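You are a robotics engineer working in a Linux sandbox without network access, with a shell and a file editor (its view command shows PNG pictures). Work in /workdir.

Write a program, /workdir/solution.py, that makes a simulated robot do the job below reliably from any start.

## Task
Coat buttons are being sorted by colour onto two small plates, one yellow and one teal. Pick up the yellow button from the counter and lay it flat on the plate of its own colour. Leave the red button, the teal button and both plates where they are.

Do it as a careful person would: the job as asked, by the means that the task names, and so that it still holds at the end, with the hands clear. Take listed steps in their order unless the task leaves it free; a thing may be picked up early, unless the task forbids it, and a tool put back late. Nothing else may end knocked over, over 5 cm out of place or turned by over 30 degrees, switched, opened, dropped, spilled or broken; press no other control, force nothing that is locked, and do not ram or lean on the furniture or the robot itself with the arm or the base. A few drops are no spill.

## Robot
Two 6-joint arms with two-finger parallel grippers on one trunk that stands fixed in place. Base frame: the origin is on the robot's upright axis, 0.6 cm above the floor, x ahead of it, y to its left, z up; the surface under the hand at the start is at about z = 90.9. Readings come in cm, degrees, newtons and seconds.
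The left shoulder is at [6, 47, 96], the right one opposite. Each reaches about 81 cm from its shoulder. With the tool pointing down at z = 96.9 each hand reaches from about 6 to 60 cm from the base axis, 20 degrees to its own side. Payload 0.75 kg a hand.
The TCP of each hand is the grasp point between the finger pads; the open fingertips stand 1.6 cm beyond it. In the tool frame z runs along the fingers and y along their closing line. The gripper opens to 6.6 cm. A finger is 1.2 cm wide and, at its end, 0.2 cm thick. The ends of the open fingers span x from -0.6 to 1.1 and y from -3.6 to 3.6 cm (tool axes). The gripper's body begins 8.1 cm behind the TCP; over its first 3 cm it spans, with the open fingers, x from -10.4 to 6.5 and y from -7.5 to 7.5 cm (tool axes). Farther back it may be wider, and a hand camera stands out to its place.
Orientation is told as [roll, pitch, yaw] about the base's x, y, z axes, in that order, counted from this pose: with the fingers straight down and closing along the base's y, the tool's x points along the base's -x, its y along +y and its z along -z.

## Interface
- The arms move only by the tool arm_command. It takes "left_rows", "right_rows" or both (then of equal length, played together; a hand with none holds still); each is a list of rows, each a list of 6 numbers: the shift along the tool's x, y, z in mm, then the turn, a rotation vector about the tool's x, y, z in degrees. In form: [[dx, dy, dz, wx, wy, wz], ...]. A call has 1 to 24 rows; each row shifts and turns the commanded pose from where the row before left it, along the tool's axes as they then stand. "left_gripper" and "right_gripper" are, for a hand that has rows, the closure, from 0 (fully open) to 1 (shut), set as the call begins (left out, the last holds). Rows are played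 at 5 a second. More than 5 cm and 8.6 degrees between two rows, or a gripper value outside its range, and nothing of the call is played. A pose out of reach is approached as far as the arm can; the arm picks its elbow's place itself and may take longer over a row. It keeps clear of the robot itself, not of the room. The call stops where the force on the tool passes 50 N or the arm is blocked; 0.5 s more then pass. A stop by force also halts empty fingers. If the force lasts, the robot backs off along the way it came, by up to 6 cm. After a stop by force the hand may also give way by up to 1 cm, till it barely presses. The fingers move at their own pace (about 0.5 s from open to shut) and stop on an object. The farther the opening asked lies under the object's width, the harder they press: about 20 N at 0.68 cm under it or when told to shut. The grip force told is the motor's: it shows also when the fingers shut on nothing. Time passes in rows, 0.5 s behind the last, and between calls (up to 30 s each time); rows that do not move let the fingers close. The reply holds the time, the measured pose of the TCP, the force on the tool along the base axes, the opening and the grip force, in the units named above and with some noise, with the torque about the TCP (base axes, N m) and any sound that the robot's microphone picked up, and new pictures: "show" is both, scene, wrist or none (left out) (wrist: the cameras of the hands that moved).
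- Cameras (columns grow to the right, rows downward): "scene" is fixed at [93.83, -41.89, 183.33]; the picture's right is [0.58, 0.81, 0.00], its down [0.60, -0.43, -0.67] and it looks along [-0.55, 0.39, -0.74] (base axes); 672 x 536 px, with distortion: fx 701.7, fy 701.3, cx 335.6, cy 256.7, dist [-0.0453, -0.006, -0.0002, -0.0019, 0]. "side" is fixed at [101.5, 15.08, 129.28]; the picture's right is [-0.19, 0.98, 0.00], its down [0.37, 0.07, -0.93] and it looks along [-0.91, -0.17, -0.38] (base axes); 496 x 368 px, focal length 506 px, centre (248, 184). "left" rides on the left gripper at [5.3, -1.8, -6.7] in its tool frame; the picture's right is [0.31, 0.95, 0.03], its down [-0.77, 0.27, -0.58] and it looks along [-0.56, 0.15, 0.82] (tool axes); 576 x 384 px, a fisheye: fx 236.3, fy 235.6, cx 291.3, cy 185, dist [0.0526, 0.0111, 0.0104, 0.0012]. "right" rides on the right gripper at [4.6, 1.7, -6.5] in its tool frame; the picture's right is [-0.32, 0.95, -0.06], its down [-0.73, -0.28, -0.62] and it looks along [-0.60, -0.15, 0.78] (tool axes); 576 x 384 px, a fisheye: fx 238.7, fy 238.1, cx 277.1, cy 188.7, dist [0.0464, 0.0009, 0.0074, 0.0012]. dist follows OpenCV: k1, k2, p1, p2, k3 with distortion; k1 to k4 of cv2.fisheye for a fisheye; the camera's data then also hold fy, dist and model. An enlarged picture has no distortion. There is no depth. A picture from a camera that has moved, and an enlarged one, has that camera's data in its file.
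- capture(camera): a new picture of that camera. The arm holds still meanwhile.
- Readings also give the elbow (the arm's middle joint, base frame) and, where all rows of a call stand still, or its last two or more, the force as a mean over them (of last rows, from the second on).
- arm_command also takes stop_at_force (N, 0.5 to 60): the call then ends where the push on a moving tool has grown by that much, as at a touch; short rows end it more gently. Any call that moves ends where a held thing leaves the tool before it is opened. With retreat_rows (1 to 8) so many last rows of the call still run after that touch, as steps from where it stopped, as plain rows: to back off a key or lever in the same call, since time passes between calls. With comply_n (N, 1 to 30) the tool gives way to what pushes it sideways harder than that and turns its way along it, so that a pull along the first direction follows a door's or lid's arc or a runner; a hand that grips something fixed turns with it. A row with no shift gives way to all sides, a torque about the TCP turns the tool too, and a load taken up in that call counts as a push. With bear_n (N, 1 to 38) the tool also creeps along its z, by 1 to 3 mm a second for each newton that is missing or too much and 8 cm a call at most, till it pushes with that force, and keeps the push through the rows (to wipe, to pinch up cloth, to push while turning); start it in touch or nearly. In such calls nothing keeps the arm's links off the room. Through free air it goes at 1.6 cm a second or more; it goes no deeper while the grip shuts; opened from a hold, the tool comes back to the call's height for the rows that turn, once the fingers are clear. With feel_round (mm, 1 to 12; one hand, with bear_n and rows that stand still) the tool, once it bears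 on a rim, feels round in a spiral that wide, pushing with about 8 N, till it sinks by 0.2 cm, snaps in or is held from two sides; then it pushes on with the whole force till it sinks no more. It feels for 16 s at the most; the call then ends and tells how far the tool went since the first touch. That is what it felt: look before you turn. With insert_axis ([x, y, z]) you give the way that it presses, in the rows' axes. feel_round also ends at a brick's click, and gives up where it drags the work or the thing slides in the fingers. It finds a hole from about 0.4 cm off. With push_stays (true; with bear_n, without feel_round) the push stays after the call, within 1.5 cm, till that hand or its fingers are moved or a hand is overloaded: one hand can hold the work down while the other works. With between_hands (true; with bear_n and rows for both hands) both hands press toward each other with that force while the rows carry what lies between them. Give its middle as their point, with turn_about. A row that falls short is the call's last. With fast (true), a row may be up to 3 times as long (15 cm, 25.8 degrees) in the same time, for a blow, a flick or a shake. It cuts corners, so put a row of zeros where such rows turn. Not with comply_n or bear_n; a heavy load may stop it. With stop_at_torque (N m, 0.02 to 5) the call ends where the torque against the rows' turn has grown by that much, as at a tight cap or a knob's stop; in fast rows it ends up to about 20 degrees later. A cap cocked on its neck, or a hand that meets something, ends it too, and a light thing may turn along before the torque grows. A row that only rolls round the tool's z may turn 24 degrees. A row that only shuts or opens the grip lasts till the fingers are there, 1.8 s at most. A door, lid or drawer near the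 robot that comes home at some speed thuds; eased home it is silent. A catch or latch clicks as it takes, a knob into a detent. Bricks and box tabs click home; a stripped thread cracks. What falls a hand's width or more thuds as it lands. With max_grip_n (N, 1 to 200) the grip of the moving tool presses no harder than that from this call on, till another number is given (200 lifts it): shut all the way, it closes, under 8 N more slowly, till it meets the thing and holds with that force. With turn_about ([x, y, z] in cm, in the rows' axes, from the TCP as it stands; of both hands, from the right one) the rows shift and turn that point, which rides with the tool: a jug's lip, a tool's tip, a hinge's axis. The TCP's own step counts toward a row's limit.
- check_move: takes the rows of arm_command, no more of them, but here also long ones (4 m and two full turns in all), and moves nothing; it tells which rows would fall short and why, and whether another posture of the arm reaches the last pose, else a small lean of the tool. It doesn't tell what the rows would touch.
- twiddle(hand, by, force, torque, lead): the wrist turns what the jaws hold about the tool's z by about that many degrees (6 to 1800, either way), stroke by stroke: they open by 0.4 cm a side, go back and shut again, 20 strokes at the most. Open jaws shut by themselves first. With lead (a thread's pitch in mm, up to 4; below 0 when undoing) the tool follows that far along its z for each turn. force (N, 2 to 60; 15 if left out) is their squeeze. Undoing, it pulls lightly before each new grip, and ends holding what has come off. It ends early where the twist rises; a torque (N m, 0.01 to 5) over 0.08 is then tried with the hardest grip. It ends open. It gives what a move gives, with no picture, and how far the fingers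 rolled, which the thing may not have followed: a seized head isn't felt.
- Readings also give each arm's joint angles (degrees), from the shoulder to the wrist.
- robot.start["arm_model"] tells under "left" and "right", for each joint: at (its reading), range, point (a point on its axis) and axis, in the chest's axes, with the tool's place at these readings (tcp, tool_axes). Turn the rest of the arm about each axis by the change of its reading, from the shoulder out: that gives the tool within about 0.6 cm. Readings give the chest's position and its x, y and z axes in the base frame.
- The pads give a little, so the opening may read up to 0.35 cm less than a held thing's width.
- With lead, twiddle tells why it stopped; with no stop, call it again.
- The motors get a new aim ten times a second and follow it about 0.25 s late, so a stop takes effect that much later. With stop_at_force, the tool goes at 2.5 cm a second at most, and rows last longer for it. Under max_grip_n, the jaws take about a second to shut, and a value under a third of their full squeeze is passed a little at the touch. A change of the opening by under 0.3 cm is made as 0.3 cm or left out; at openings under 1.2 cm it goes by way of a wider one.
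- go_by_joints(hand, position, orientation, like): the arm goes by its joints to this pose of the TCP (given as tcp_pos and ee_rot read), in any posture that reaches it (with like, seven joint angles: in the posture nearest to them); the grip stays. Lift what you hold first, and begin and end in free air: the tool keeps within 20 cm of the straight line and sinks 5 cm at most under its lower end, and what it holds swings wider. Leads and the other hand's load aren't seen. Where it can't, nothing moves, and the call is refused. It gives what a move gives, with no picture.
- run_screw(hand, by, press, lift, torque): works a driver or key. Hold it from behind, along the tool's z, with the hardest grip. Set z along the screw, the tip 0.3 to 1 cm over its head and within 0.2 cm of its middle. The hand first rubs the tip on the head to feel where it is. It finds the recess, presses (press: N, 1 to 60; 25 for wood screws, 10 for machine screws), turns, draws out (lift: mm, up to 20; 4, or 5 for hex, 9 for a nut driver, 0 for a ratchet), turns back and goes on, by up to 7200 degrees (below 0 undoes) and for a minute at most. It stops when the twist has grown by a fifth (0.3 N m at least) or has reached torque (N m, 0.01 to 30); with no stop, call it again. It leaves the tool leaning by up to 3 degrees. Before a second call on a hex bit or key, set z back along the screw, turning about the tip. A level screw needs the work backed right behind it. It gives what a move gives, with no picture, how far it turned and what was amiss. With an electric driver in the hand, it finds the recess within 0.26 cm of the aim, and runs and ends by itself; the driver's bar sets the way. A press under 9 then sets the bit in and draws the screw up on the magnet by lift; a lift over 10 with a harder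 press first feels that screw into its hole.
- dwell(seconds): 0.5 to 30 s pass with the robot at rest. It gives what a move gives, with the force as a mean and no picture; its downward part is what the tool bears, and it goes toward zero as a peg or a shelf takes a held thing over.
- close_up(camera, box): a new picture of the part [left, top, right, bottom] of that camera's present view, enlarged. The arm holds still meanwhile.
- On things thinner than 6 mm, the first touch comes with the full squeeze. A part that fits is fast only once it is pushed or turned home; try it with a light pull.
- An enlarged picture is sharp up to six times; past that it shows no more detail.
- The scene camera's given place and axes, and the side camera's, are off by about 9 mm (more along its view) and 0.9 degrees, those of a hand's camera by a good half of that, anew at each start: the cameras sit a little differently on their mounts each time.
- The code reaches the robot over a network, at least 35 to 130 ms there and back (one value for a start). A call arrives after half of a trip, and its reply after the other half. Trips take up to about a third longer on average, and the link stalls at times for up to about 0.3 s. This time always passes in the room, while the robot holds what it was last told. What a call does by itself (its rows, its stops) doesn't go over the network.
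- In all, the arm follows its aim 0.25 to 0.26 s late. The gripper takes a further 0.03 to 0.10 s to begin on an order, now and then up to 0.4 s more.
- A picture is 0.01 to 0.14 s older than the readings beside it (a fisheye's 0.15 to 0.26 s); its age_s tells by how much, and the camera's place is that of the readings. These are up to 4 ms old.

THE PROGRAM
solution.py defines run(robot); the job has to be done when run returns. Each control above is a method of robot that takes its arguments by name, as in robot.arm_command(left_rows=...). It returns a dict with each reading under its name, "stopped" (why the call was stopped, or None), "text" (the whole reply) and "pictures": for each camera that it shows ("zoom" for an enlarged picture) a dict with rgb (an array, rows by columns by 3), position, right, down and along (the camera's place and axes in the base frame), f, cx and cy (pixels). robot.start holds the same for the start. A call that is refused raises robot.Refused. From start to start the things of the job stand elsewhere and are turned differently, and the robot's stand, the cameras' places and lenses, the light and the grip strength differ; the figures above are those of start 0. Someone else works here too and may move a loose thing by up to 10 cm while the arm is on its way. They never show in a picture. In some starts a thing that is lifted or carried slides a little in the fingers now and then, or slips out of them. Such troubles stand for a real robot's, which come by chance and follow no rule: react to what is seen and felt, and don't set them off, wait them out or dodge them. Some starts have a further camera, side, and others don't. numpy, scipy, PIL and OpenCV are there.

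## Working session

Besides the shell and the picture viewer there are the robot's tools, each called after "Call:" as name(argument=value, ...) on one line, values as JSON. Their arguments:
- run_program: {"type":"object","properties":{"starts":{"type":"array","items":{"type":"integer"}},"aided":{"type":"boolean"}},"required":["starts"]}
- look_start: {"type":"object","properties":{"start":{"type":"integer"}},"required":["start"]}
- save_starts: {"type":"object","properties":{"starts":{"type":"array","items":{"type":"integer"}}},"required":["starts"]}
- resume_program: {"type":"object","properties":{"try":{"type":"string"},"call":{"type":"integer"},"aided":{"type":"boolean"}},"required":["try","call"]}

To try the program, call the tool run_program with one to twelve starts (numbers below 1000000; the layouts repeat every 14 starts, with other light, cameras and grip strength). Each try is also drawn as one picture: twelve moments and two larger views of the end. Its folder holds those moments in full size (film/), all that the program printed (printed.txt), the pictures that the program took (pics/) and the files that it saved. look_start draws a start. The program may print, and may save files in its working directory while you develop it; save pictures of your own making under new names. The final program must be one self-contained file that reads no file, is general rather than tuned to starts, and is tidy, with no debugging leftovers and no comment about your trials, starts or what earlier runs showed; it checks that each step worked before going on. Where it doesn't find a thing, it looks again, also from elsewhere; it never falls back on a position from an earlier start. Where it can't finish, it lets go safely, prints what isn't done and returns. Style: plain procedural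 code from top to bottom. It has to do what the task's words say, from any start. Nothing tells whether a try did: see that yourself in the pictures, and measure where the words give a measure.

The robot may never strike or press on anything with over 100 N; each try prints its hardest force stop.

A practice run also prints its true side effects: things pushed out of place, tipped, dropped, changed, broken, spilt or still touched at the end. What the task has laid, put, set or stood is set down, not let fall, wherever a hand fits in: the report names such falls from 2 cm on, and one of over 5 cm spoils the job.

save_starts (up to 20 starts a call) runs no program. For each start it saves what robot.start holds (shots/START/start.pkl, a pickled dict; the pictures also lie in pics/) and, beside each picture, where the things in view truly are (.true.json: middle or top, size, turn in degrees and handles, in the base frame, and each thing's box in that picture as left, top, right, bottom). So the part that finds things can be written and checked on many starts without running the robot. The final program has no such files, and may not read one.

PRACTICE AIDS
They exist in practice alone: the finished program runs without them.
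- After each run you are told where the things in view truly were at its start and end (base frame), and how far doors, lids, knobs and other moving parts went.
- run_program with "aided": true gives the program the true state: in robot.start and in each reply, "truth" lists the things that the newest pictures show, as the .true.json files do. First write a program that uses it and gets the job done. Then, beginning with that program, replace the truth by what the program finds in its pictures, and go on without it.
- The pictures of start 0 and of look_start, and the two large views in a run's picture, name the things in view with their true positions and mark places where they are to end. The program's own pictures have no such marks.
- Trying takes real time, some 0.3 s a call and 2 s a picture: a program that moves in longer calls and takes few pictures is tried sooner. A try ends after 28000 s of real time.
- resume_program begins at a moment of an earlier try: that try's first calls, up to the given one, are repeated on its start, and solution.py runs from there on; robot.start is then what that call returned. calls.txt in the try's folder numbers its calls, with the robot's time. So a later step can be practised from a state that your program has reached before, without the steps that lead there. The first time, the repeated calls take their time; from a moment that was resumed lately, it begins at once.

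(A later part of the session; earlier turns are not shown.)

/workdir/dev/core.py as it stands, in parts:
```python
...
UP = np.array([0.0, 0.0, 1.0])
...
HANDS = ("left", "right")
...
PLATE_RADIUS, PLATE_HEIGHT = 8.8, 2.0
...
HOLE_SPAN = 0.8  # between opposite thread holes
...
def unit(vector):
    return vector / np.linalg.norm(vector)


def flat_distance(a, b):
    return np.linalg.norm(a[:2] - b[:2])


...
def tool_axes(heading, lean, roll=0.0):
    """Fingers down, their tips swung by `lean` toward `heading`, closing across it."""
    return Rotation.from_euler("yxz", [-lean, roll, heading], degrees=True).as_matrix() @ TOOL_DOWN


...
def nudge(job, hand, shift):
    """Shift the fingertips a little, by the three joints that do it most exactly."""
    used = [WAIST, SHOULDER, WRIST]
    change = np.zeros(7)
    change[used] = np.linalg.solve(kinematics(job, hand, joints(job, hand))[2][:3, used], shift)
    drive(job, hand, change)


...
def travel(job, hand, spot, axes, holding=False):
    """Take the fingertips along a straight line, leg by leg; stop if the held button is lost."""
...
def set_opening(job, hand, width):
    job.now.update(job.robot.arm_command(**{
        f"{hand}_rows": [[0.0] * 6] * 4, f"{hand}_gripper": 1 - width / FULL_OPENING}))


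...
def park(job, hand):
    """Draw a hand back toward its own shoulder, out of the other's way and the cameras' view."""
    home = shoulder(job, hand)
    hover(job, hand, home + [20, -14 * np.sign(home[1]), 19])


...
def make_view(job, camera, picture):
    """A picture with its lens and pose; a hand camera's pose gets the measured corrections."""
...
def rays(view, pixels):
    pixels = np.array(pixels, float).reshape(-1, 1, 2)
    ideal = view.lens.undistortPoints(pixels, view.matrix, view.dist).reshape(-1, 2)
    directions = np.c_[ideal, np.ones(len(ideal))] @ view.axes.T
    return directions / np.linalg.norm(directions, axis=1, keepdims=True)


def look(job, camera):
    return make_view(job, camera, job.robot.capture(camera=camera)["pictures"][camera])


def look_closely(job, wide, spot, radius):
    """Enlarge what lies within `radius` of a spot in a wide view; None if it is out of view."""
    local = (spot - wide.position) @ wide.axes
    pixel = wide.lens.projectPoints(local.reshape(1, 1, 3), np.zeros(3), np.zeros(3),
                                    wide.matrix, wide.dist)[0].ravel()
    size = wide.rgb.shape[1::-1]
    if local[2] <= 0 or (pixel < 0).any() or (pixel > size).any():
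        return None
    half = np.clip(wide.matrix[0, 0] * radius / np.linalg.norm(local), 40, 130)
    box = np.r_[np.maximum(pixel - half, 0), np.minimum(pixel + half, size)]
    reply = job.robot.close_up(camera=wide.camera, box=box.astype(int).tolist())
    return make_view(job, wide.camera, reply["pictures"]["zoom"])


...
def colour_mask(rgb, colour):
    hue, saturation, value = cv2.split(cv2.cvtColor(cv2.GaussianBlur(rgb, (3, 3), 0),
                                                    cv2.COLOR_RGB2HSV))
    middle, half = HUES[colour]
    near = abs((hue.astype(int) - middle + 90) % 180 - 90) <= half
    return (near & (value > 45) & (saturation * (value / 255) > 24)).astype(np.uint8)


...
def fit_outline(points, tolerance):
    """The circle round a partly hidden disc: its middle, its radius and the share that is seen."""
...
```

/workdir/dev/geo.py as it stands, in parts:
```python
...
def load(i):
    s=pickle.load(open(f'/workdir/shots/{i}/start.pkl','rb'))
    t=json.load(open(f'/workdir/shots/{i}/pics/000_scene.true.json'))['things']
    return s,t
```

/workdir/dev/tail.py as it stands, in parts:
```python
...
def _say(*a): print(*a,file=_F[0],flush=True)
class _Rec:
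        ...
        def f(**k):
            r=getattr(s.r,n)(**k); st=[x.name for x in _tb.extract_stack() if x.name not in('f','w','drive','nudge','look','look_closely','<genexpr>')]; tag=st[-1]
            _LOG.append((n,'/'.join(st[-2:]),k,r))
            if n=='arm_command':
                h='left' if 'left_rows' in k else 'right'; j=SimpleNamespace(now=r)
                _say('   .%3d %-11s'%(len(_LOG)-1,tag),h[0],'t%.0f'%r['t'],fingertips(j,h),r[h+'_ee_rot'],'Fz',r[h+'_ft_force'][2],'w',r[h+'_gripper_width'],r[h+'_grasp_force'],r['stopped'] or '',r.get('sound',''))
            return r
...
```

```bash
cd /workdir; grep -v '^   \.' runs/009_start47/log.txt | head -30 | cut -c1-120; for s in 42 44 53 55; do echo == $s; grep -v '^   \.' runs/009_start$s/log.txt | grep -v update_plate | cut -c1-150 | sed 's/  */ /g'; done
```

```text
  1 range_plate True scene [40.99 19.2  84.95]
  2 update_plate True scene [41.12 19.16 84.95]
  3 spot_button None scene
  4 update_plate False side [41.12 19.16 84.95]
  4 spot_button None side
  5 update_plate True left [20.81 85.71 84.95]
  5 spot_button None left
  6 update_plate True right [ 73.1  -36.4   84.95]
  7 spot_button None right
 10 update_plate True scene [41.15 19.18 84.95]
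 11 spot_button None scene
 12 update_plate True side [ 19.81 -32.73  84.95]
 13 spot_button None side
 14 update_plate True left [51.97 10.16 84.95]
 15 spot_button None left
 16 update_plate False right [51.97 10.16 84.95]
 16 spot_button None right
 19 update_plate True scene [41.12 19.18 84.95]
 20 spot_button None scene
 21 update_plate True side [ 19.06 -32.01  84.95]
 22 spot_button None side
 23 update_plate True left [51.92 10.05 84.95]
 24 spot_button None left
 25 update_plate True right [ 25.8  -39.82  84.95]
 26 spot_button None right
 29 update_plate True scene [40.06 20.55 84.95]
 30 spot_button None scene
 31 update_plate True side [ 19.35 -32.44  84.95]
 32 spot_button None side
 33 update_plate False left [ 19.35 -32.44  84.95]
== 42
 1 range_plate True scene [46.57 3.41 92.72]
 3 spot_button [32.57 8.19 91.12] scene
 5 choose_hand None left
 9 range_plate True left [46.63 2.48 92.57]
 10 find_mount_error None 
 12 range_plate True left [46.69 2.6 92.5 ]
 13 find_mount_error [ 0.55 0.07 -0.1 ] 
 17 measure_button True btn [32.41 8.22 92.05] miss [ 0.51 -0.9 -5.76] tilt [ 1.2 -2.08 0. ] span 0.800 ctr True roll 2.5
 18 plan_grip (np.float64(-55.73985108190633), 3) 
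 21 measure_button True btn [32.51 8.23 91.88] miss [ 0.12 -0.01 -3.93] tilt [ 1.65 -2.3 -0.01] span 0.800 ctr True roll 0.7
 31 touch_down True expected 91.48 got 90.94
 33 measure_button True btn [32.76 8.04 91.34] miss [ 0.19 -0.09 -0. ] tilt [ 1.48 -2.14 -0. ] span 0.842 ctr True roll 0.2
 35 pick_up True 
 54 touch_down True expected 91.44 got 91.45
 54 lay_down None 
 59 lies_in_well True 
== 44
 1 range_plate True scene [51.92 9.03 90.56]
 3 spot_button [38.33 -1.53 88.96] scene
 5 choose_hand None left
 9 range_plate True left [51.5 10.93 93.41]
 10 find_mount_error [-0.77 0.88 0.46] 
 15 measure_button True btn [38.44 0.15 90.97] miss [ 0.67 0.82 -8.43] tilt [-0.9 3.72 0. ] span 0.800 ctr True roll -3.0
 16 plan_grip (np.float64(-55.327557982236186), 4) 
 19 measure_button False 
 19 pick_up False 
 22 spot_button [31.99 -5.45 90.97] left
 22 choose_hand None left
 26 measure_button True btn [32.16 -5.35 91.09] miss [ 0.46 -0.68 -7.46] tilt [-1.04 2.72 -0.01] span 0.800 ctr True roll -2.7
 27 plan_grip (np.float64(-63.47536163733237), 8) 
 30 measure_button True btn [32.13 -5.2 91.04] miss [ 0.19 0.16 -3.21] tilt [0.98 3.11 0.04] span 0.800 ctr True roll 0.6
 43 touch_down True expected 90.64 got 90.93
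 45 measure_button True btn [32.01 -5.03 91.33] miss [-0.18 0.27 -0. ] tilt [0.82 3.3 0.03] span 0.771 ctr True roll 0.4
 49 measure_button True btn [32.02 -5.03 91.44] miss [ 0.15 0.09 -3.85] tilt [0.71 3.39 0.03] span 0.771 ctr True roll -0.4
 59 touch_down True expected 91.04 got 90.88
 61 measure_button True btn [32.03 -5.03 91.28] miss [ 0.09 -0.06 -0. ] tilt [0.52 3.02 0.03] span 0.777 ctr True roll 0.0
 66 pick_up True 
 83 touch_down True expected 91.38 got 91.45
 83 lay_down None 
 88 lies_in_well True 
== 53
 1 range_plate True scene [50.49 6.06 91.1 ]
 3 spot_button [36.25 7.45 89.5 ] scene
 5 choose_hand None left
 9 range_plate True left [50.35 7.82 92.52]
 10 find_mount_error None 
 12 range_plate True left [50.31 7.85 92.3 ]
 13 find_mount_error [-0.74 0.07 0.44] 
 17 measure_button True btn [36.82 9.07 91.09] miss [ 1.22 0.79 -6.38] tilt [-0.18 0.78 0. ] span 0.800 ctr True roll -0.2
 18 plan_grip (np.float64(-50.91542086709162), 3) 
 21 measure_button True btn [36.82 8.98 91.02] miss [ 0.09 -0. -3.88] tilt [-1.34 0.59 -0.01] span 0.800 ctr True roll -0.8
 31 touch_down True expected 90.62 got 90.56
 33 measure_button True btn [36.85 8.99 90.96] miss [-0.01 0.1 0. ] tilt [-1.14 0.45 -0.01] span 0.802 ctr True roll -0.7
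 36 pick_up True 
 58 touch_down True expected 91.06 got 90.97
 58 lay_down None 
 63 lies_in_well True 
== 55
 1 range_plate True scene [49.64 10.8 94.61]
 3 spot_button [33.71 24.42 93.01] scene
 3 choose_hand None left
 7 range_plate True left [48.1 11.76 93.67]
 8 find_mount_error None 
 10 range_plate True left [48.24 11.91 93.59]
 11 find_mount_error [-0.25 -0.77 0.49] 
 16 measure_button True btn [32.07 24.65 92.6 ] miss [-0.83 -0.42 -6.54] tilt [ 0.54 -2.69 0. ] span 0.800 ctr True roll 2.1
 17 plan_grip (np.float64(-40.57602342959659), 3) 
 20 measure_button False 
 20 pick_up False 
 23 spot_button [38.49 28.31 92.6 ] left
 23 choose_hand None left
 27 measure_button True btn [39.44 27.91 92.71] miss [ 1.97 -0.96 -6.67] tilt [ 0.46 -3.3 0. ] span 0.800 ctr True roll 2.0
 28 plan_grip (np.float64(-29.700909601707625), 3) 
 31 measure_button True btn [39.4 27.8 92.52] miss [-0.13 -0.05 -4. ] tilt [ 1.18 -2.88 -0.02] span 0.800 ctr True roll 0.5
 42 touch_down True expected 92.12 got 91.83
 44 measure_button True btn [39.56 27.79 92.23] miss [0.1 0.06 0. ] tilt [ 0.81 -2.75 -0.01] span 0.823 ctr True roll -0.2
 46 pick_up False 
 50 spot_button [39.57 27.35 92.23] left
 50 choose_hand None left
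 54 measure_button True btn [39.59 27.35 92.31] miss [ 0.87 -0.48 -6.64] tilt [ 0.51 -2.41 -0. ] span 0.823 ctr True roll 1.8
 55 plan_grip (np.float64(-30.30621890658746), 3) 
 58 measure_button True btn [39.62 27.35 92.21] miss [ 0.05 -0.04 -3.79] tilt [ 0.92 -2.76 -0.01] span 0.823 ctr True roll 0.8
 67 touch_down True expected 91.81 got 91.78
 69 measure_button True btn [39.62 27.35 92.18] miss [-0.03 0.07 0. ] tilt [ 0.69 -2.66 -0.01] span 0.827 ctr True roll 0.1
 71 pick_up True 
 93 touch_down True expected 92.28 got 92.46
 93 lay_down None 
 98 lies_in_well True 
```

```bash
cd /workdir && ls runs/009_start47/pics/*.png | sed 's/.*\///' | tr '\n' ' ' | cut -c1-700; python3 - <<'EOF'
import cv2,glob,numpy as np
fs=sorted(glob.glob('/workdir/runs/009_start47/pics/*.png'))
fs=[f for f in fs if '/000_' not in f][1:13]
t=[cv2.putText(cv2.resize(cv2.imread(f),(320,256)),f.split('/')[-1],(4,16),0,0.5,(0,255,0)) for f in fs]
cv2.imwrite('/tmp/m.png',np.vstack([np.hstack(t[i*4:i*4+4]) for i in range(3)]))
EOF
```

```text
000_left.png 000_right.png 000_scene.png 000_side.png 001_scene.png 002_scene.png 003_zoom.png 004_side.png 005_left.png 006_right.png 007_zoom.png 011_scene.png 012_zoom.png 013_side.png 014_zoom.png 015_left.png 016_zoom.png 017_right.png 021_scene.png 022_zoom.png 023_side.png 024_zoom.png 025_left.png 026_zoom.png 027_right.png 028_zoom.png 032_scene.png 033_zoom.png 034_side.png 035_zoom.png 036_left.png 037_right.png 038_zoom.png 042_scene.png 043_zoom.png 044_side.png 045_zoom.png 046_left.png 047_right.png 048_zoom.png 052_scene.png 053_zoom.png 054_side.png 055_zoom.png 056_left.png 057_zoom.png 058_right.png 059_zoom.png 063_scene.png 064_zoom.png 065_side.png 066_left.png 067_zoom
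```

View /tmp/m.png

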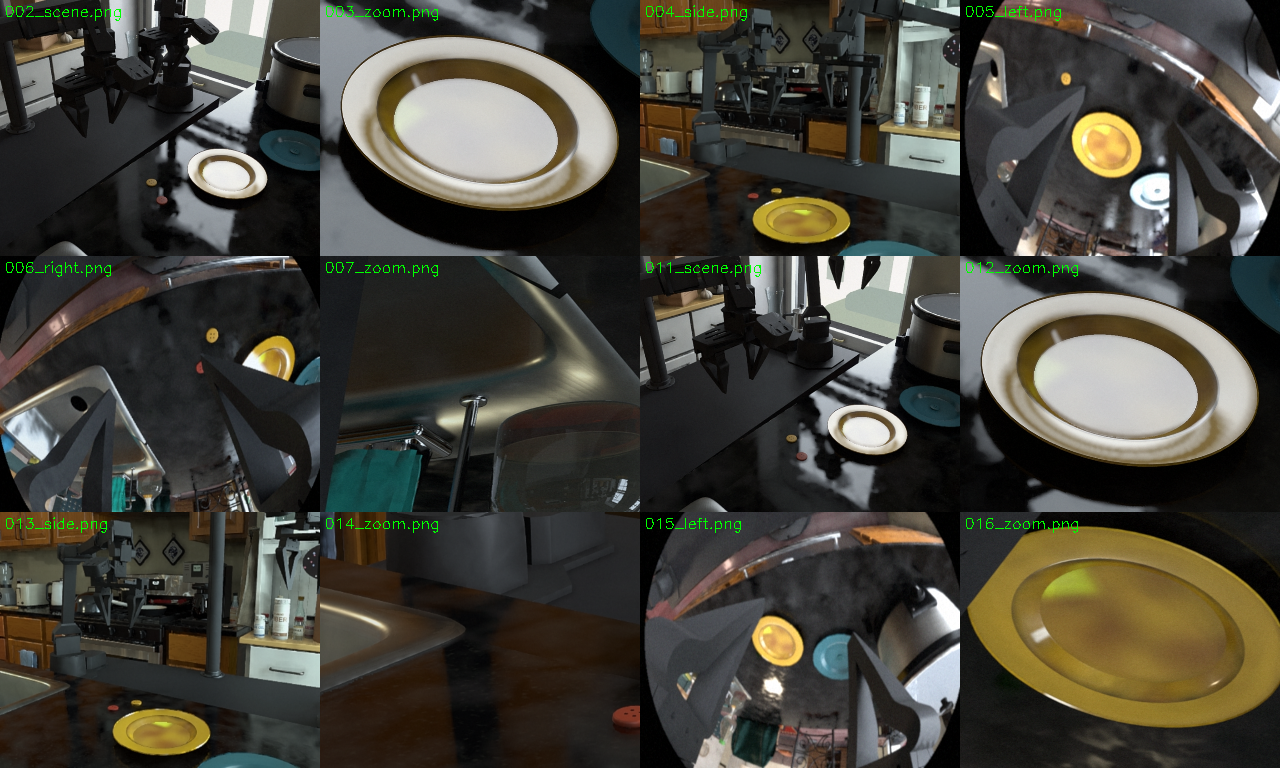

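```bash
cd /workdir && grep -A3 ' 44 measure' runs/009_start55/log.txt | cut -c1-140; python3 - <<'EOF'
import pickle
L=pickle.load(open('/workdir/runs/009_start55/log.pkl','rb'))
print(L[46][3]['stopped'], L[46][3]['text'][-200:]); print([k for k in L[0][3]]); print(L[0][3]['text'][-300:])
EOF
sed -n '/35 pick_up/,/lay_down/p' runs/009_start42/log.txt | cut -c1-120;  grep -A3 'lay_down' runs/009_start5[34]/log.txt | cut -c25-140
python3 - <<'EOF'
import pickle,cv2,numpy as np
t=[]
for s,i in((42,10),(53,10),(55,8),(42,13)):
    L=pickle.load(open(f'/workdir/runs/009_start{s}/log.pkl','rb')); t.append(cv2.resize(np.array(L[i][3]['pictures']['zoom']['rgb'],np.uint8),(300,300))[:,:,::-1])
cv2.imwrite('/tmp/m.png',np.hstack(t))
EOF
```

```text
 44 measure_button True btn [39.56 27.79 92.23] miss [0.1  0.06 0.  ] tilt [ 0.81 -2.75 -0.01] span 0.823 ctr True roll -0.2
   . 45 set_opening l t44 [39.1  28.   91.84] [-2.2, -0.9, -29.3] Fz -0.9 w 2.22 33.1  
   . 46 settle      l t46 [38.97 28.05 95.21] [-2.3, -5.1, -29.3] Fz -0.7 w 0.0 25.6 stopped in row 5 (left hand): the held thing left the t
 46 pick_up False 
stopped in row 5 (left hand): the held thing left the tool; the commanded pose is now the measured one st position: [-0.01, -0.01, 96.0]
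chest axes: [[1.0, 0.0, 0.0], [0.0, 1.0, 0.0], [0.0, 0.0, 1.0]]
stopped in row 5 (left hand): the held thing left the tool; the commanded pose is now the measured one
['stopped', 'text', 't', 'left_tcp_pos', 'left_ee_rot', 'left_ft_force', 'left_torque', 'left_gripper_width', 'left_grasp_force', 'left_joint angles', 'left_elbow', 'right_tcp_pos', 'right_ee_rot', 'right_ft_force', 'right_torque', 'right_gripper_width', 'right_grasp_force', 'right_joint angles', 'right_elbow', 'chest position', 'chest axes', 'pictures', 'arm_model']
rce: [0.4, -0.1, 0.3]
right_torque: [0.01, 0.04, 0.03]
right_gripper_width: 6.6
right_grasp_force: 0.1
right_joint angles: [-0.1, -19.3, 0.0, 90.9, 0.1, 108.9, -0.2]
right_elbow: [1.7, -47.0, 126.29]
chest position: [-0.01, -0.01, 96.0]
chest axes: [[1.0, 0.0, 0.0], [0.0, 1.0, 0.0], [0.0, 0.0, 1.0]]
 35 pick_up True 
 36 update_plate True left [46.41  4.36 92.94]
   . 37 travel      l t43 [36.73  7.25 94.37] [-2.4, -7.2, -52.5] Fz -6.2 w 2.24 33.0  
   . 38 travel      l t45 [41.56  5.83 94.21] [-2.6, -8.6, -49.3] Fz -6.1 w 2.24 33.0  
   . 39 travel      l t48 [46.17  4.74 94.29] [-2.5, -9.9, -46.1] Fz -8.6 w 2.24 33.1  
 40 update_plate True left [46.75  3.38 92.94]
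   . 41 travel      l t49 [46.52  3.68 93.63] [-2.7, -12.5, -46.2] Fz 6.3 w 2.24 33.1  
 42 update_plate True left [46.64  3.44 92.94]
   . 43 touch_down  l t51 [46.27  3.89 91.8 ] [-2.8, -10.4, -46.1] Fz -7.1 w 2.24 33.0  
   . 44 touch_down  l t53 [46.56  3.68 91.82] [-2.6, -11.2, -46.1] Fz 2.0 w 2.24 33.1  
   . 45 touch_down  l t54 [46.4   3.76 91.48] [-2.6, -10.6, -46.1] Fz -2.1 w 2.24 33.2  
   . 46 touch_down  l t56 [46.44  3.71 91.46] [-2.6, -10.6, -46.1] Fz 2.6 w 2.24 33.2  
   . 47 touch_down  l t57 [46.54  3.6  91.44] [-2.6, -10.9, -46.1] Fz 6.6 w 2.24 32.7  
   . 48 touch_down  l t58 [46.67  3.46 91.41] [-2.6, -11.6, -46.1] Fz 18.6 w 2.24 32.7  
   . 49 touch_down  l t60 [46.47  3.62 91.58] [-2.6, -10.9, -46.3] Fz -8.0 w 2.24 33.4  
   . 50 touch_down  l t61 [46.63  3.45 91.43] [-2.6, -11.3, -46.3] Fz 9.3 w 2.24 32.6  
   . 51 touch_down  l t63 [46.64  3.46 91.42] [-2.6, -11.2, -46.3] Fz -0.5 w 2.24 32.8  
   . 52 touch_down  l t64 [46.67  3.42 91.42] [-2.6, -11.4, -46.3] Fz 9.6 w 2.24 33.0  
   . 53 touch_down  l t66 [46.71  3.39 91.41] [-2.6, -11.3, -46.1] Fz 2.6 w 2.24 33.7  
   . 54 touch_down  l t67 [46.71  3.33 91.45] [-2.7, -11.4, -46.1] Fz 8.8 w 2.24 33.2  
 54 touch_down True expected 91.44 got 91.45
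 54 lay_down None 
: 58 lay_down None 
-   . 59 set_opening l t68 [50.42  7.33 91.  ] [1.2, -10.4, -41.8] Fz 5.1 w 3.06 0.3  
-   . 60 let_go      l t69 [50.09  7.68 93.96] [1.3, -11.7, -41.9] Fz -7.6 w 3.06 0.0  
-   . 61 travel      l t71 [ 46.44  10.73 102.37] [-0.1, -9.7, -41.5] Fz 7.9 w 3.06 0.0  

: 45 lay_down None 
-   . 46 set_opening l t51 [53.32  6.81 91.79] [-2.4, -17.9, -39.3] Fz 7.9 w 3.02 0.1  
-   . 47 let_go      l t53 [53.09  7.01 95.92] [-2.4, -20.6, -39.3] Fz 6.6 w 3.02 0.0  
-   . 48 travel      l t55 [ 49.56  10.03 102.58] [0.0, -17.1, -40.3] Fz 8.6 w 3.02 0.1  
```

View /tmp/m.png

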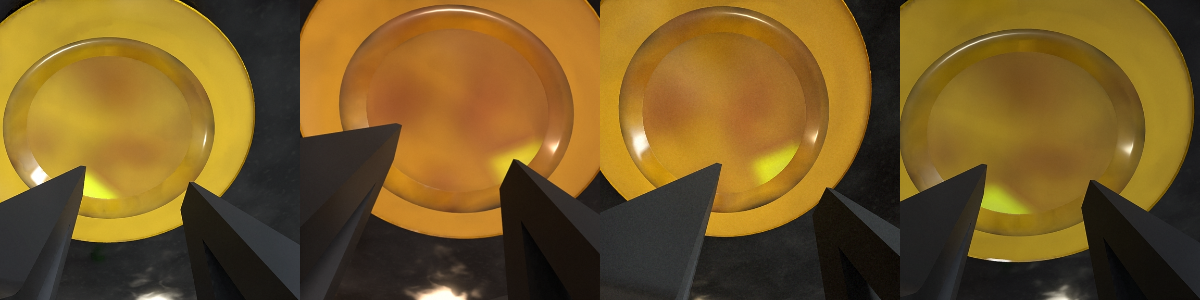

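```bash
cd /workdir && cat > dev/exp7.py <<'EOF'

def mkjob(robot):
    job = SimpleNamespace(robot=robot, now=dict(robot.start), hand=None, mount={}, hole_span=HOLE_SPAN,
        lag={hand: np.zeros(7) for hand in HANDS}, tilt={hand: np.eye(3) for hand in HANDS})
    job.level=90.6; return job
def experiment(robot):
    job=mkjob(robot); teal=np.array([54.1,30.3,91.5]); btn=np.array([33.4,-1,91.]); plate=np.array([45,11.4,92])
    v=look(job,'left'); look_closely(job,v,teal,4)
    ray=unit(teal-v.position); hd=np.degrees(np.arctan2(ray[1],ray[0])); ang=np.degrees(np.arccos(-ray[2])); _say(hd,ang)
    park(job,'left'); set_opening(job,'right',3.6)
    for tgt,ds in((btn,(10,6,3)),(plate,(14,10,5))):
        for d in ds:
            travel(job,'right',tgt-ray*d,tool_axes(hd,min(ang-30,25)))
            look_closely(job,look(job,'right'),tgt,4)
        nudge(job,'right',5*UP)
EOF
cat dev/core.py dev/exp7.py dev/tail.py > solution.py
```

```text
(no output)
```

Call:
run_program(starts=[47], aided=true)

```text
start 47: the program crashed; ended at 23 s after 21 calls; force stops 0; side effects: button was dragged, not carried; picture: runs/010_start47/film.png
truly, at the start (base frame, cm): coat button middle [33.4, -1.0, 90.8], turned -104.0 degrees; used plate middle [45.0, 11.4, 91.6], turned -94.0 degrees; coat button middle [38.4, -3.9, 90.8], turned 87.0 degrees; dishwasher program dial middle [28.3, 18.8, 79.3], turned to 0.0 degrees (shut 0.0, open 240.0); small plate middle [54.1, 30.3, 91.6], turned 87.0 degrees; coat button middle [54.1, 30.3, 91.3], turned 87.0 degrees; slow cooker dial middle [35.5, 51.1, 96.6], turned to 0.0 degrees (shut 0.0, open 150.0)
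truly, at the end (base frame, cm): coat button middle [31.5, 3.8, 90.8], turned -98.0 degrees; used plate middle [45.0, 11.4, 91.6], turned -94.0 degrees; coat button middle [38.4, -3.9, 90.8], turned 87.0 degrees; dishwasher program dial middle [28.3, 18.8, 79.3], turned to 0.0 degrees (shut 0.0, open 240.0); small plate middle [54.1, 30.3, 91.6], turned 87.0 degrees; coat button middle [54.1, 30.3, 91.3], turned 87.0 degrees; slow cooker dial middle [35.5, 51.1, 96.6], turned to 0.0 degrees (shut 0.0, open 150.0); slow cooker lid middle [49.8, 55.6, 111.2], turned -73.0 degrees; slow cooker middle [49.7, 55.6, 99.9], turned -73.0 degrees
truly, parts that move: dishwasher program dial turns from 0 (shut) to 240 (open) degrees: 0 at the start, 0 to 0 on the way, 0 at the end; slow cooker dial turns from 0 (shut) to 150 (open) degrees: 0 at the start, 0 to 0 on the way, 0 at the end; dishwasher start button slides from 0 (shut) to 2 (open) mm: -0 at the start, -0 to -0 on the way, -0 at the end; dishwasher power button slides from 0 (shut) to 2 (open) mm: -0 at the start, -0 to -0 on the way, -0 at the end
Traceback (most recent call last):
  File "solution.py", line 820, in run
    try: _run(_Rec(robot))
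         ~~~~^^^^^^^^^^^^^
  File "solution.py", line 784, in experiment
    travel(job,'right',tgt-ray*d,tool_axes(hd,min(ang-30,25)))
    ~~~~~~^^^^^^^^^^^^^^^^^^^^^^^^^^^^^^^^^^^^^^^^^^^^^^^^^^^^
  File "solution.py", line 200, in travel
    drive(job, hand, joints_for(job, hand, goal, goal_axes) - joints(job, hand))
                     ~~~~~~~~~~^^^^^^^^^^^^^^^^^^^^^^^^^^^^
  File "solution.py", line 140, in joints_for
    raise Unfinished("a place is out of the arm's reach")
<run_path>.Unfinished: a place is out of the arm's reach
```

```bash
cd /workdir && head -1 runs/010_start47/log.txt; cat > dev/pm.py <<'EOF'
import cv2,glob,sys,numpy as np,pickle
# pm.py run cols size idx...   (log indices; none = all pictures)
L=pickle.load(open(sys.argv[1]+'/log.pkl','rb')); c=int(sys.argv[2]); S=int(sys.argv[3])
idx=[int(x) for x in sys.argv[4:]] or [i for i,e in enumerate(L) if e[0] in('capture','close_up')]
t=[]
for i in idx:
    for n,p in L[i][3]['pictures'].items():
        im=np.ascontiguousarray(np.array(p['rgb'],np.uint8)[:,:,::-1]); k=S/max(im.shape[:2]); im=cv2.resize(im,None,fx=k,fy=k,interpolation=cv2.INTER_AREA)
        T=np.zeros((S,S,3),np.uint8); T[:im.shape[0],:im.shape[1]]=im[:S,:S]; t.append(cv2.putText(T,f'{i} {n}',(4,14),0,0.45,(0,255,0)))
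t+=[t[0]*0]*(-len(t)%c)
cv2.imwrite('/tmp/m.png',np.vstack([np.hstack(t[i:i+c]) for i in range(0,len(t),c)]))
EOF
python3 dev/pm.py runs/010_start47 4 280
```

```text
29.304738914746352 56.63392175715419
```

View /tmp/m.png

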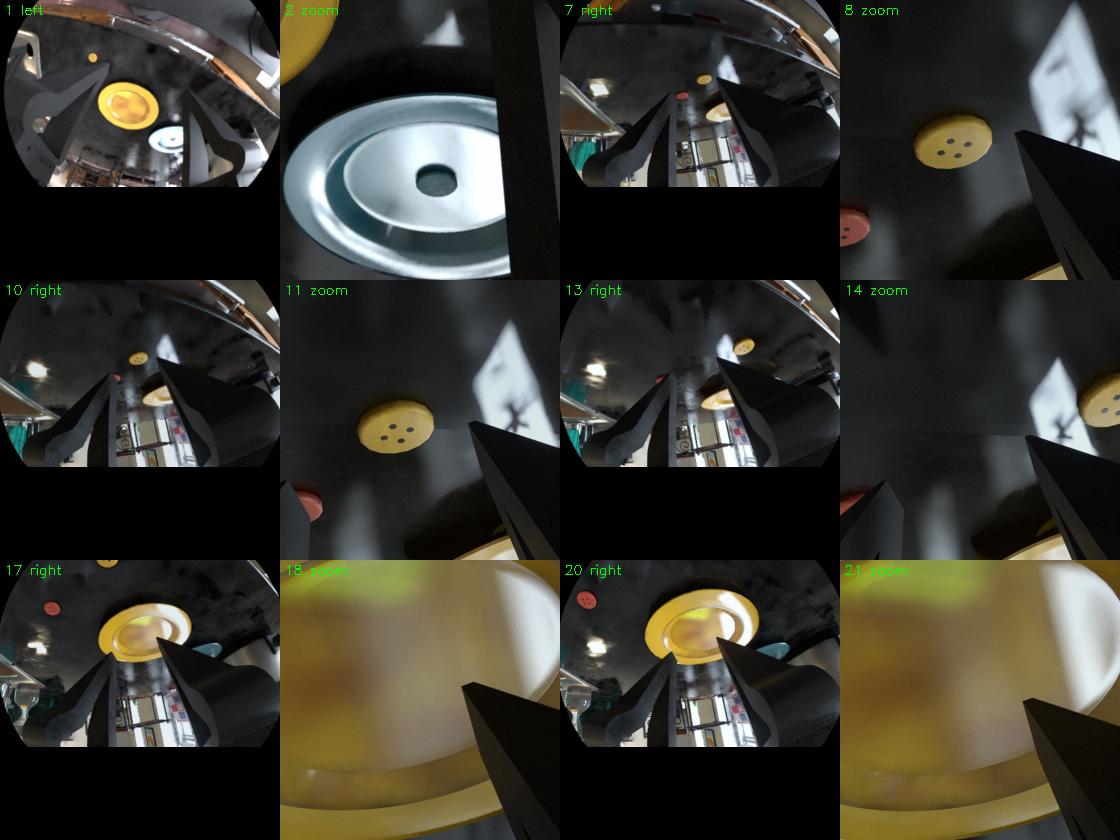

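```bash
cd /workdir && cat > dev/views.py <<'EOF'
import sys,pickle,glob,json,re,numpy as np
sys.path.insert(0,'dev')
from core import *
np.set_printoptions(precision=2,suppress=True,linewidth=200)
def truth(s):
    T=[]
    for c in('scene','left','right','side'):
        d=json.load(open(f'shots/{s%14}/pics/000_{c}.true.json')); T+=d if isinstance(d,list) else d.get('things',d)
    p=[t for t in T if t['name']=='used plate'][0]
    return np.array(p['centre'])+[0,0,1]
def mk(start): return SimpleNamespace(now=dict(start),hand=None,mount={},tilt={h:np.eye(3) for h in HANDS},hole_span=0.8)
def views(runs=()):
    for s in range(40):
        st=pickle.load(open(f'shots/{s}/start.pkl','rb')); job=mk(st)
        for c,p in st['pictures'].items(): yield f's{s}',job,make_view(job,c,p),truth(s)
    for d in runs:
        L=pickle.load(open(d+'/log.pkl','rb')); job=mk(L[0][3]); s=int(d.split('start')[1])
        for i,(n,tag,k,r) in enumerate(L):
            if n=='arm_command': job.now.update(r)
            if n=='capture': yield f'r{s}:{i}',job,make_view(job,k['camera'],r['pictures'][k['camera']]),truth(s)
EOF
cat > dev/t4.py <<'EOF'
from views import *
rows=[]
for name,job,v,P in views(sorted(glob.glob('runs/009*'))+sorted(glob.glob('runs/005*'))):
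    m=colour_mask(v.rgb,'yellow'); hsv=cv2.cvtColor(v.rgb,cv2.COLOR_RGB2HSV); got=False
    for o in cv2.findContours(m,cv2.RETR_EXTERNAL,cv2.CHAIN_APPROX_NONE)[0]:
        a=cv2.contourArea(o)
        if a<25: continue
        d=rays(v,o)
        if d[:,2].max()>-0.1: continue
        pts=d[:,:2]/-d[:,2:]; tol=0.03+1.5/np.sqrt(a); mid,r,sh=fit_outline(pts,tol)
        if sh<=0.3: continue
        depth=v.position[2]-P[2]; size=r*depth/PLATE_RADIUS
        if not 0.65<size<1.5: continue
        X=v.position+np.r_[mid,-1]*depth; Y=v.position+np.r_[mid,-1]*PLATE_RADIUS/r
        e=np.linalg.norm(pts-mid,axis=1)/r-1
        mm=cv2.drawContours(np.zeros_like(m),[o],-1,1,-1); sol=(mm*m).sum()/mm.sum()
        fill=cv2.contourArea((pts/r).astype(np.float32))/np.pi*sol
        ok=flat_distance(X,P)<7; got|=ok
        rows.append((ok,name,v.camera,np.array([sh,(abs(e)<tol).mean(),(e>tol).mean(),fill,np.median(hsv[:,:,1][mm*m>0]),size]),Y-P,flat_distance(X,P)))
pickle.dump(rows,open('/tmp/rows.pkl','wb'))
for c in('scene','side','left','right'):
    R=[r for r in rows if r[0] and r[2]==c]; print(c,len(R)); print(np.percentile([np.r_[r[3],np.linalg.norm(r[4]),r[4][2],r[5]] for r in R],[0,5,50,95,100],axis=0))
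F=[r for r in rows if not r[0]]; print(len(F)); print(np.percentile([np.r_[r[3],r[5]] for r in F],[0,5,50,95,100],axis=0))
for r in rows:
    if r[0] and (abs(r[4][2])>2.6 or r[3][2]>0.15): print(*r[1:5])
EOF
python3 dev/t4.py
```

```text
scene 78
[[  0.53   0.31   0.     0.33  71.     0.85   0.41  -8.56   0.1 ]
 [  0.76   0.41   0.     0.37  72.92   0.85   0.63  -8.17   0.42]
 [  1.     1.     0.     1.   189.     1.     1.78  -0.08   1.22]
 [  1.     1.     0.01   1.   213.     1.02  12.42   1.46   2.95]
 [  1.     1.     0.03   1.   239.     1.03  13.05   2.54   3.15]]
side 48
[[  0.38   0.4    0.     0.13  54.     0.78   0.26  -8.6    0.17]
 [  0.6    0.63   0.     0.56  73.85   0.96   0.55  -1.55   0.34]
 [  1.     1.     0.     0.99 182.     1.01   1.59   0.3    0.85]
 [  1.     1.     0.04   1.   222.2    1.05   4.76   1.69   2.33]
 [  1.     1.     0.09   1.01 232.     1.05  21.87   2.21   3.53]]
left 158
[[  0.3    0.29   0.     0.08  89.     0.65   0.26  -6.17   0.18]
 [  0.32   0.37   0.     0.19 123.92   0.71   0.54  -4.36   0.51]
 [  0.53   0.65   0.     0.67 168.     0.99   1.98  -0.1    1.54]
 [  0.9    0.82   0.09   0.95 194.3    1.23   6.3    2.79   4.99]
 [  1.     0.92   0.32   0.99 207.     1.5   10.68   4.99   6.47]]
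right 48
[[  0.3    0.33   0.     0.16 130.     0.82   0.4   -3.02   0.32]
 [  0.32   0.5    0.     0.17 136.05   0.85   0.68  -2.18   0.6 ]
 [  0.5    0.67   0.     0.5  177.5    0.97   1.53  -0.64   1.71]
 [  0.84   0.84   0.01   0.94 200.3    1.04   3.84   0.98   3.8 ]
 [  1.     0.93   0.08   0.99 204.     1.1    5.13   2.07   4.93]]
589
[[  0.3    0.05   0.     0.04  29.     0.65   8.37]
 [  0.31   0.16   0.     0.08  48.     0.67  26.2 ]
 [  0.38   0.47   0.16   0.22  89.     0.94  83.63]
 [  0.54   0.78   0.4    0.5  183.6    1.4  165.59]
 [  1.     1.     0.56   1.21 244.     1.49 237.75]]
s2 left [  0.7    0.78   0.     0.84 182.     1.16] [-1.67 -0.08  3.66]
s7 left [  0.49   0.64   0.     0.51 180.     1.17] [-2.92 -0.08  3.54]
s9 left [  0.3    0.62   0.     0.16 185.     1.3 ] [-2.72  1.84  4.99]
s18 right [  0.34   0.63   0.     0.22 165.     0.89] [ 3.22 -2.4  -2.72]
s21 left [  0.33   0.61   0.     0.19 182.     0.84] [ 1.73 -0.11 -4.32]
s22 left [  0.57   0.68   0.     0.78 175.     1.14] [0.01 1.69 2.73]
s23 left [  0.35   0.64   0.     0.23 182.     1.19] [-2.22  1.99  3.4 ]
s23 side [ 0.5   0.5   0.    0.4  70.    0.78] [16.29 11.8  -8.6 ]
s29 left [  0.45   0.66   0.     0.4  167.     1.21] [-3.15 -0.53  3.76]
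s30 left [  0.62   0.72   0.     0.72 181.     1.14] [-1.4  -0.23  3.09]
s32 side [ 0.38  0.65  0.    0.13 59.    0.91] [-4.16  3.25 -3.91]
s34 right [  0.42   0.66   0.     0.35 189.     0.88] [ 2.1  -1.95 -3.02]
s36 left [  0.59   0.7    0.     0.78 167.     1.18] [-0.48  1.36  3.35]
s37 left [  0.38   0.64   0.     0.28 163.     1.27] [-2.55  0.86  4.53]
r44:29 left [  0.36   0.66   0.     0.24 148.     1.5 ] [-6.97 -1.04  2.62]
r47:1 scene [ 0.74  0.41  0.    0.38 71.    0.86] [-4.01  7.8  -7.65]
r47:2 scene [ 0.77  0.45  0.01  0.39 71.    0.85] [-4.08  8.24 -8.06]
r47:10 scene [ 0.79  0.43  0.01  0.37 73.    0.85] [-4.1   8.39 -8.16]
r47:19 scene [ 0.8   0.43  0.01  0.37 73.    0.85] [-4.32  8.85 -8.56]
r47:38 scene [ 0.61  0.39  0.01  0.36 88.    0.85] [-4.51  8.29 -8.21]
r47:47 scene [ 0.76  0.41  0.02  0.37 73.    0.85] [-4.05  8.44 -8.14]
r47:57 scene [ 0.79  0.43  0.    0.37 72.5   0.85] [-4.25  8.72 -8.48]
r47:65 scene [ 0.6   0.37  0.03  0.37 73.    0.85] [-4.65  8.5  -8.41]
r47:74 scene [ 0.78  0.44  0.01  0.37 72.    0.85] [-4.06  8.39 -8.14]
r53:20 left [  0.39   0.53   0.17   0.29 127.     1.12] [-1.93  1.71  1.  ]
r54:17 left [  0.3    0.34   0.32   0.08 154.     0.65] [ 9.36 -2.43 -4.54]
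r6:12 left [  0.77   0.53   0.17   0.99 170.     0.99] [-0.44 -0.17 -0.18]
r7:14 left [  0.34   0.61   0.     0.21 152.     0.75] [ 1.19 -1.44 -4.23]
r7:14 left [  0.4    0.69   0.     0.32 170.     0.67] [ 2.67  2.3  -6.04]
r7:16 left [  0.32   0.65   0.     0.19 154.     0.78] [ 0.51 -0.66 -3.54]
r7:16 left [  0.41   0.69   0.     0.32 171.     0.67] [ 2.83  2.33 -6.17]
r7:18 left [  0.33   0.61   0.     0.15 123.5    0.75] [ 1.75 -2.17 -3.44]
r7:18 left [  0.38   0.68   0.     0.28 168.     0.66] [ 3.16  2.08 -5.22]
r7:47 left [  0.37   0.68   0.     0.26 124.     0.67] [ 4.13 -3.35 -3.37]
r7:51 left [  0.34   0.66   0.     0.24 125.     0.71] [ 3.   -2.38 -2.83]
r7:57 left [  0.46   0.7    0.     0.42 169.     0.72] [ 1.24  1.91 -5.38]
r7:59 left [  0.46   0.7    0.     0.42 169.     0.72] [ 1.29  1.92 -5.43]
r7:61 left [  0.44   0.71   0.     0.38 167.     0.66] [ 2.91  2.38 -5.12]
r7:77 left [  0.43   0.67   0.     0.43 164.     0.66] [ 2.98  2.48 -4.87]
```

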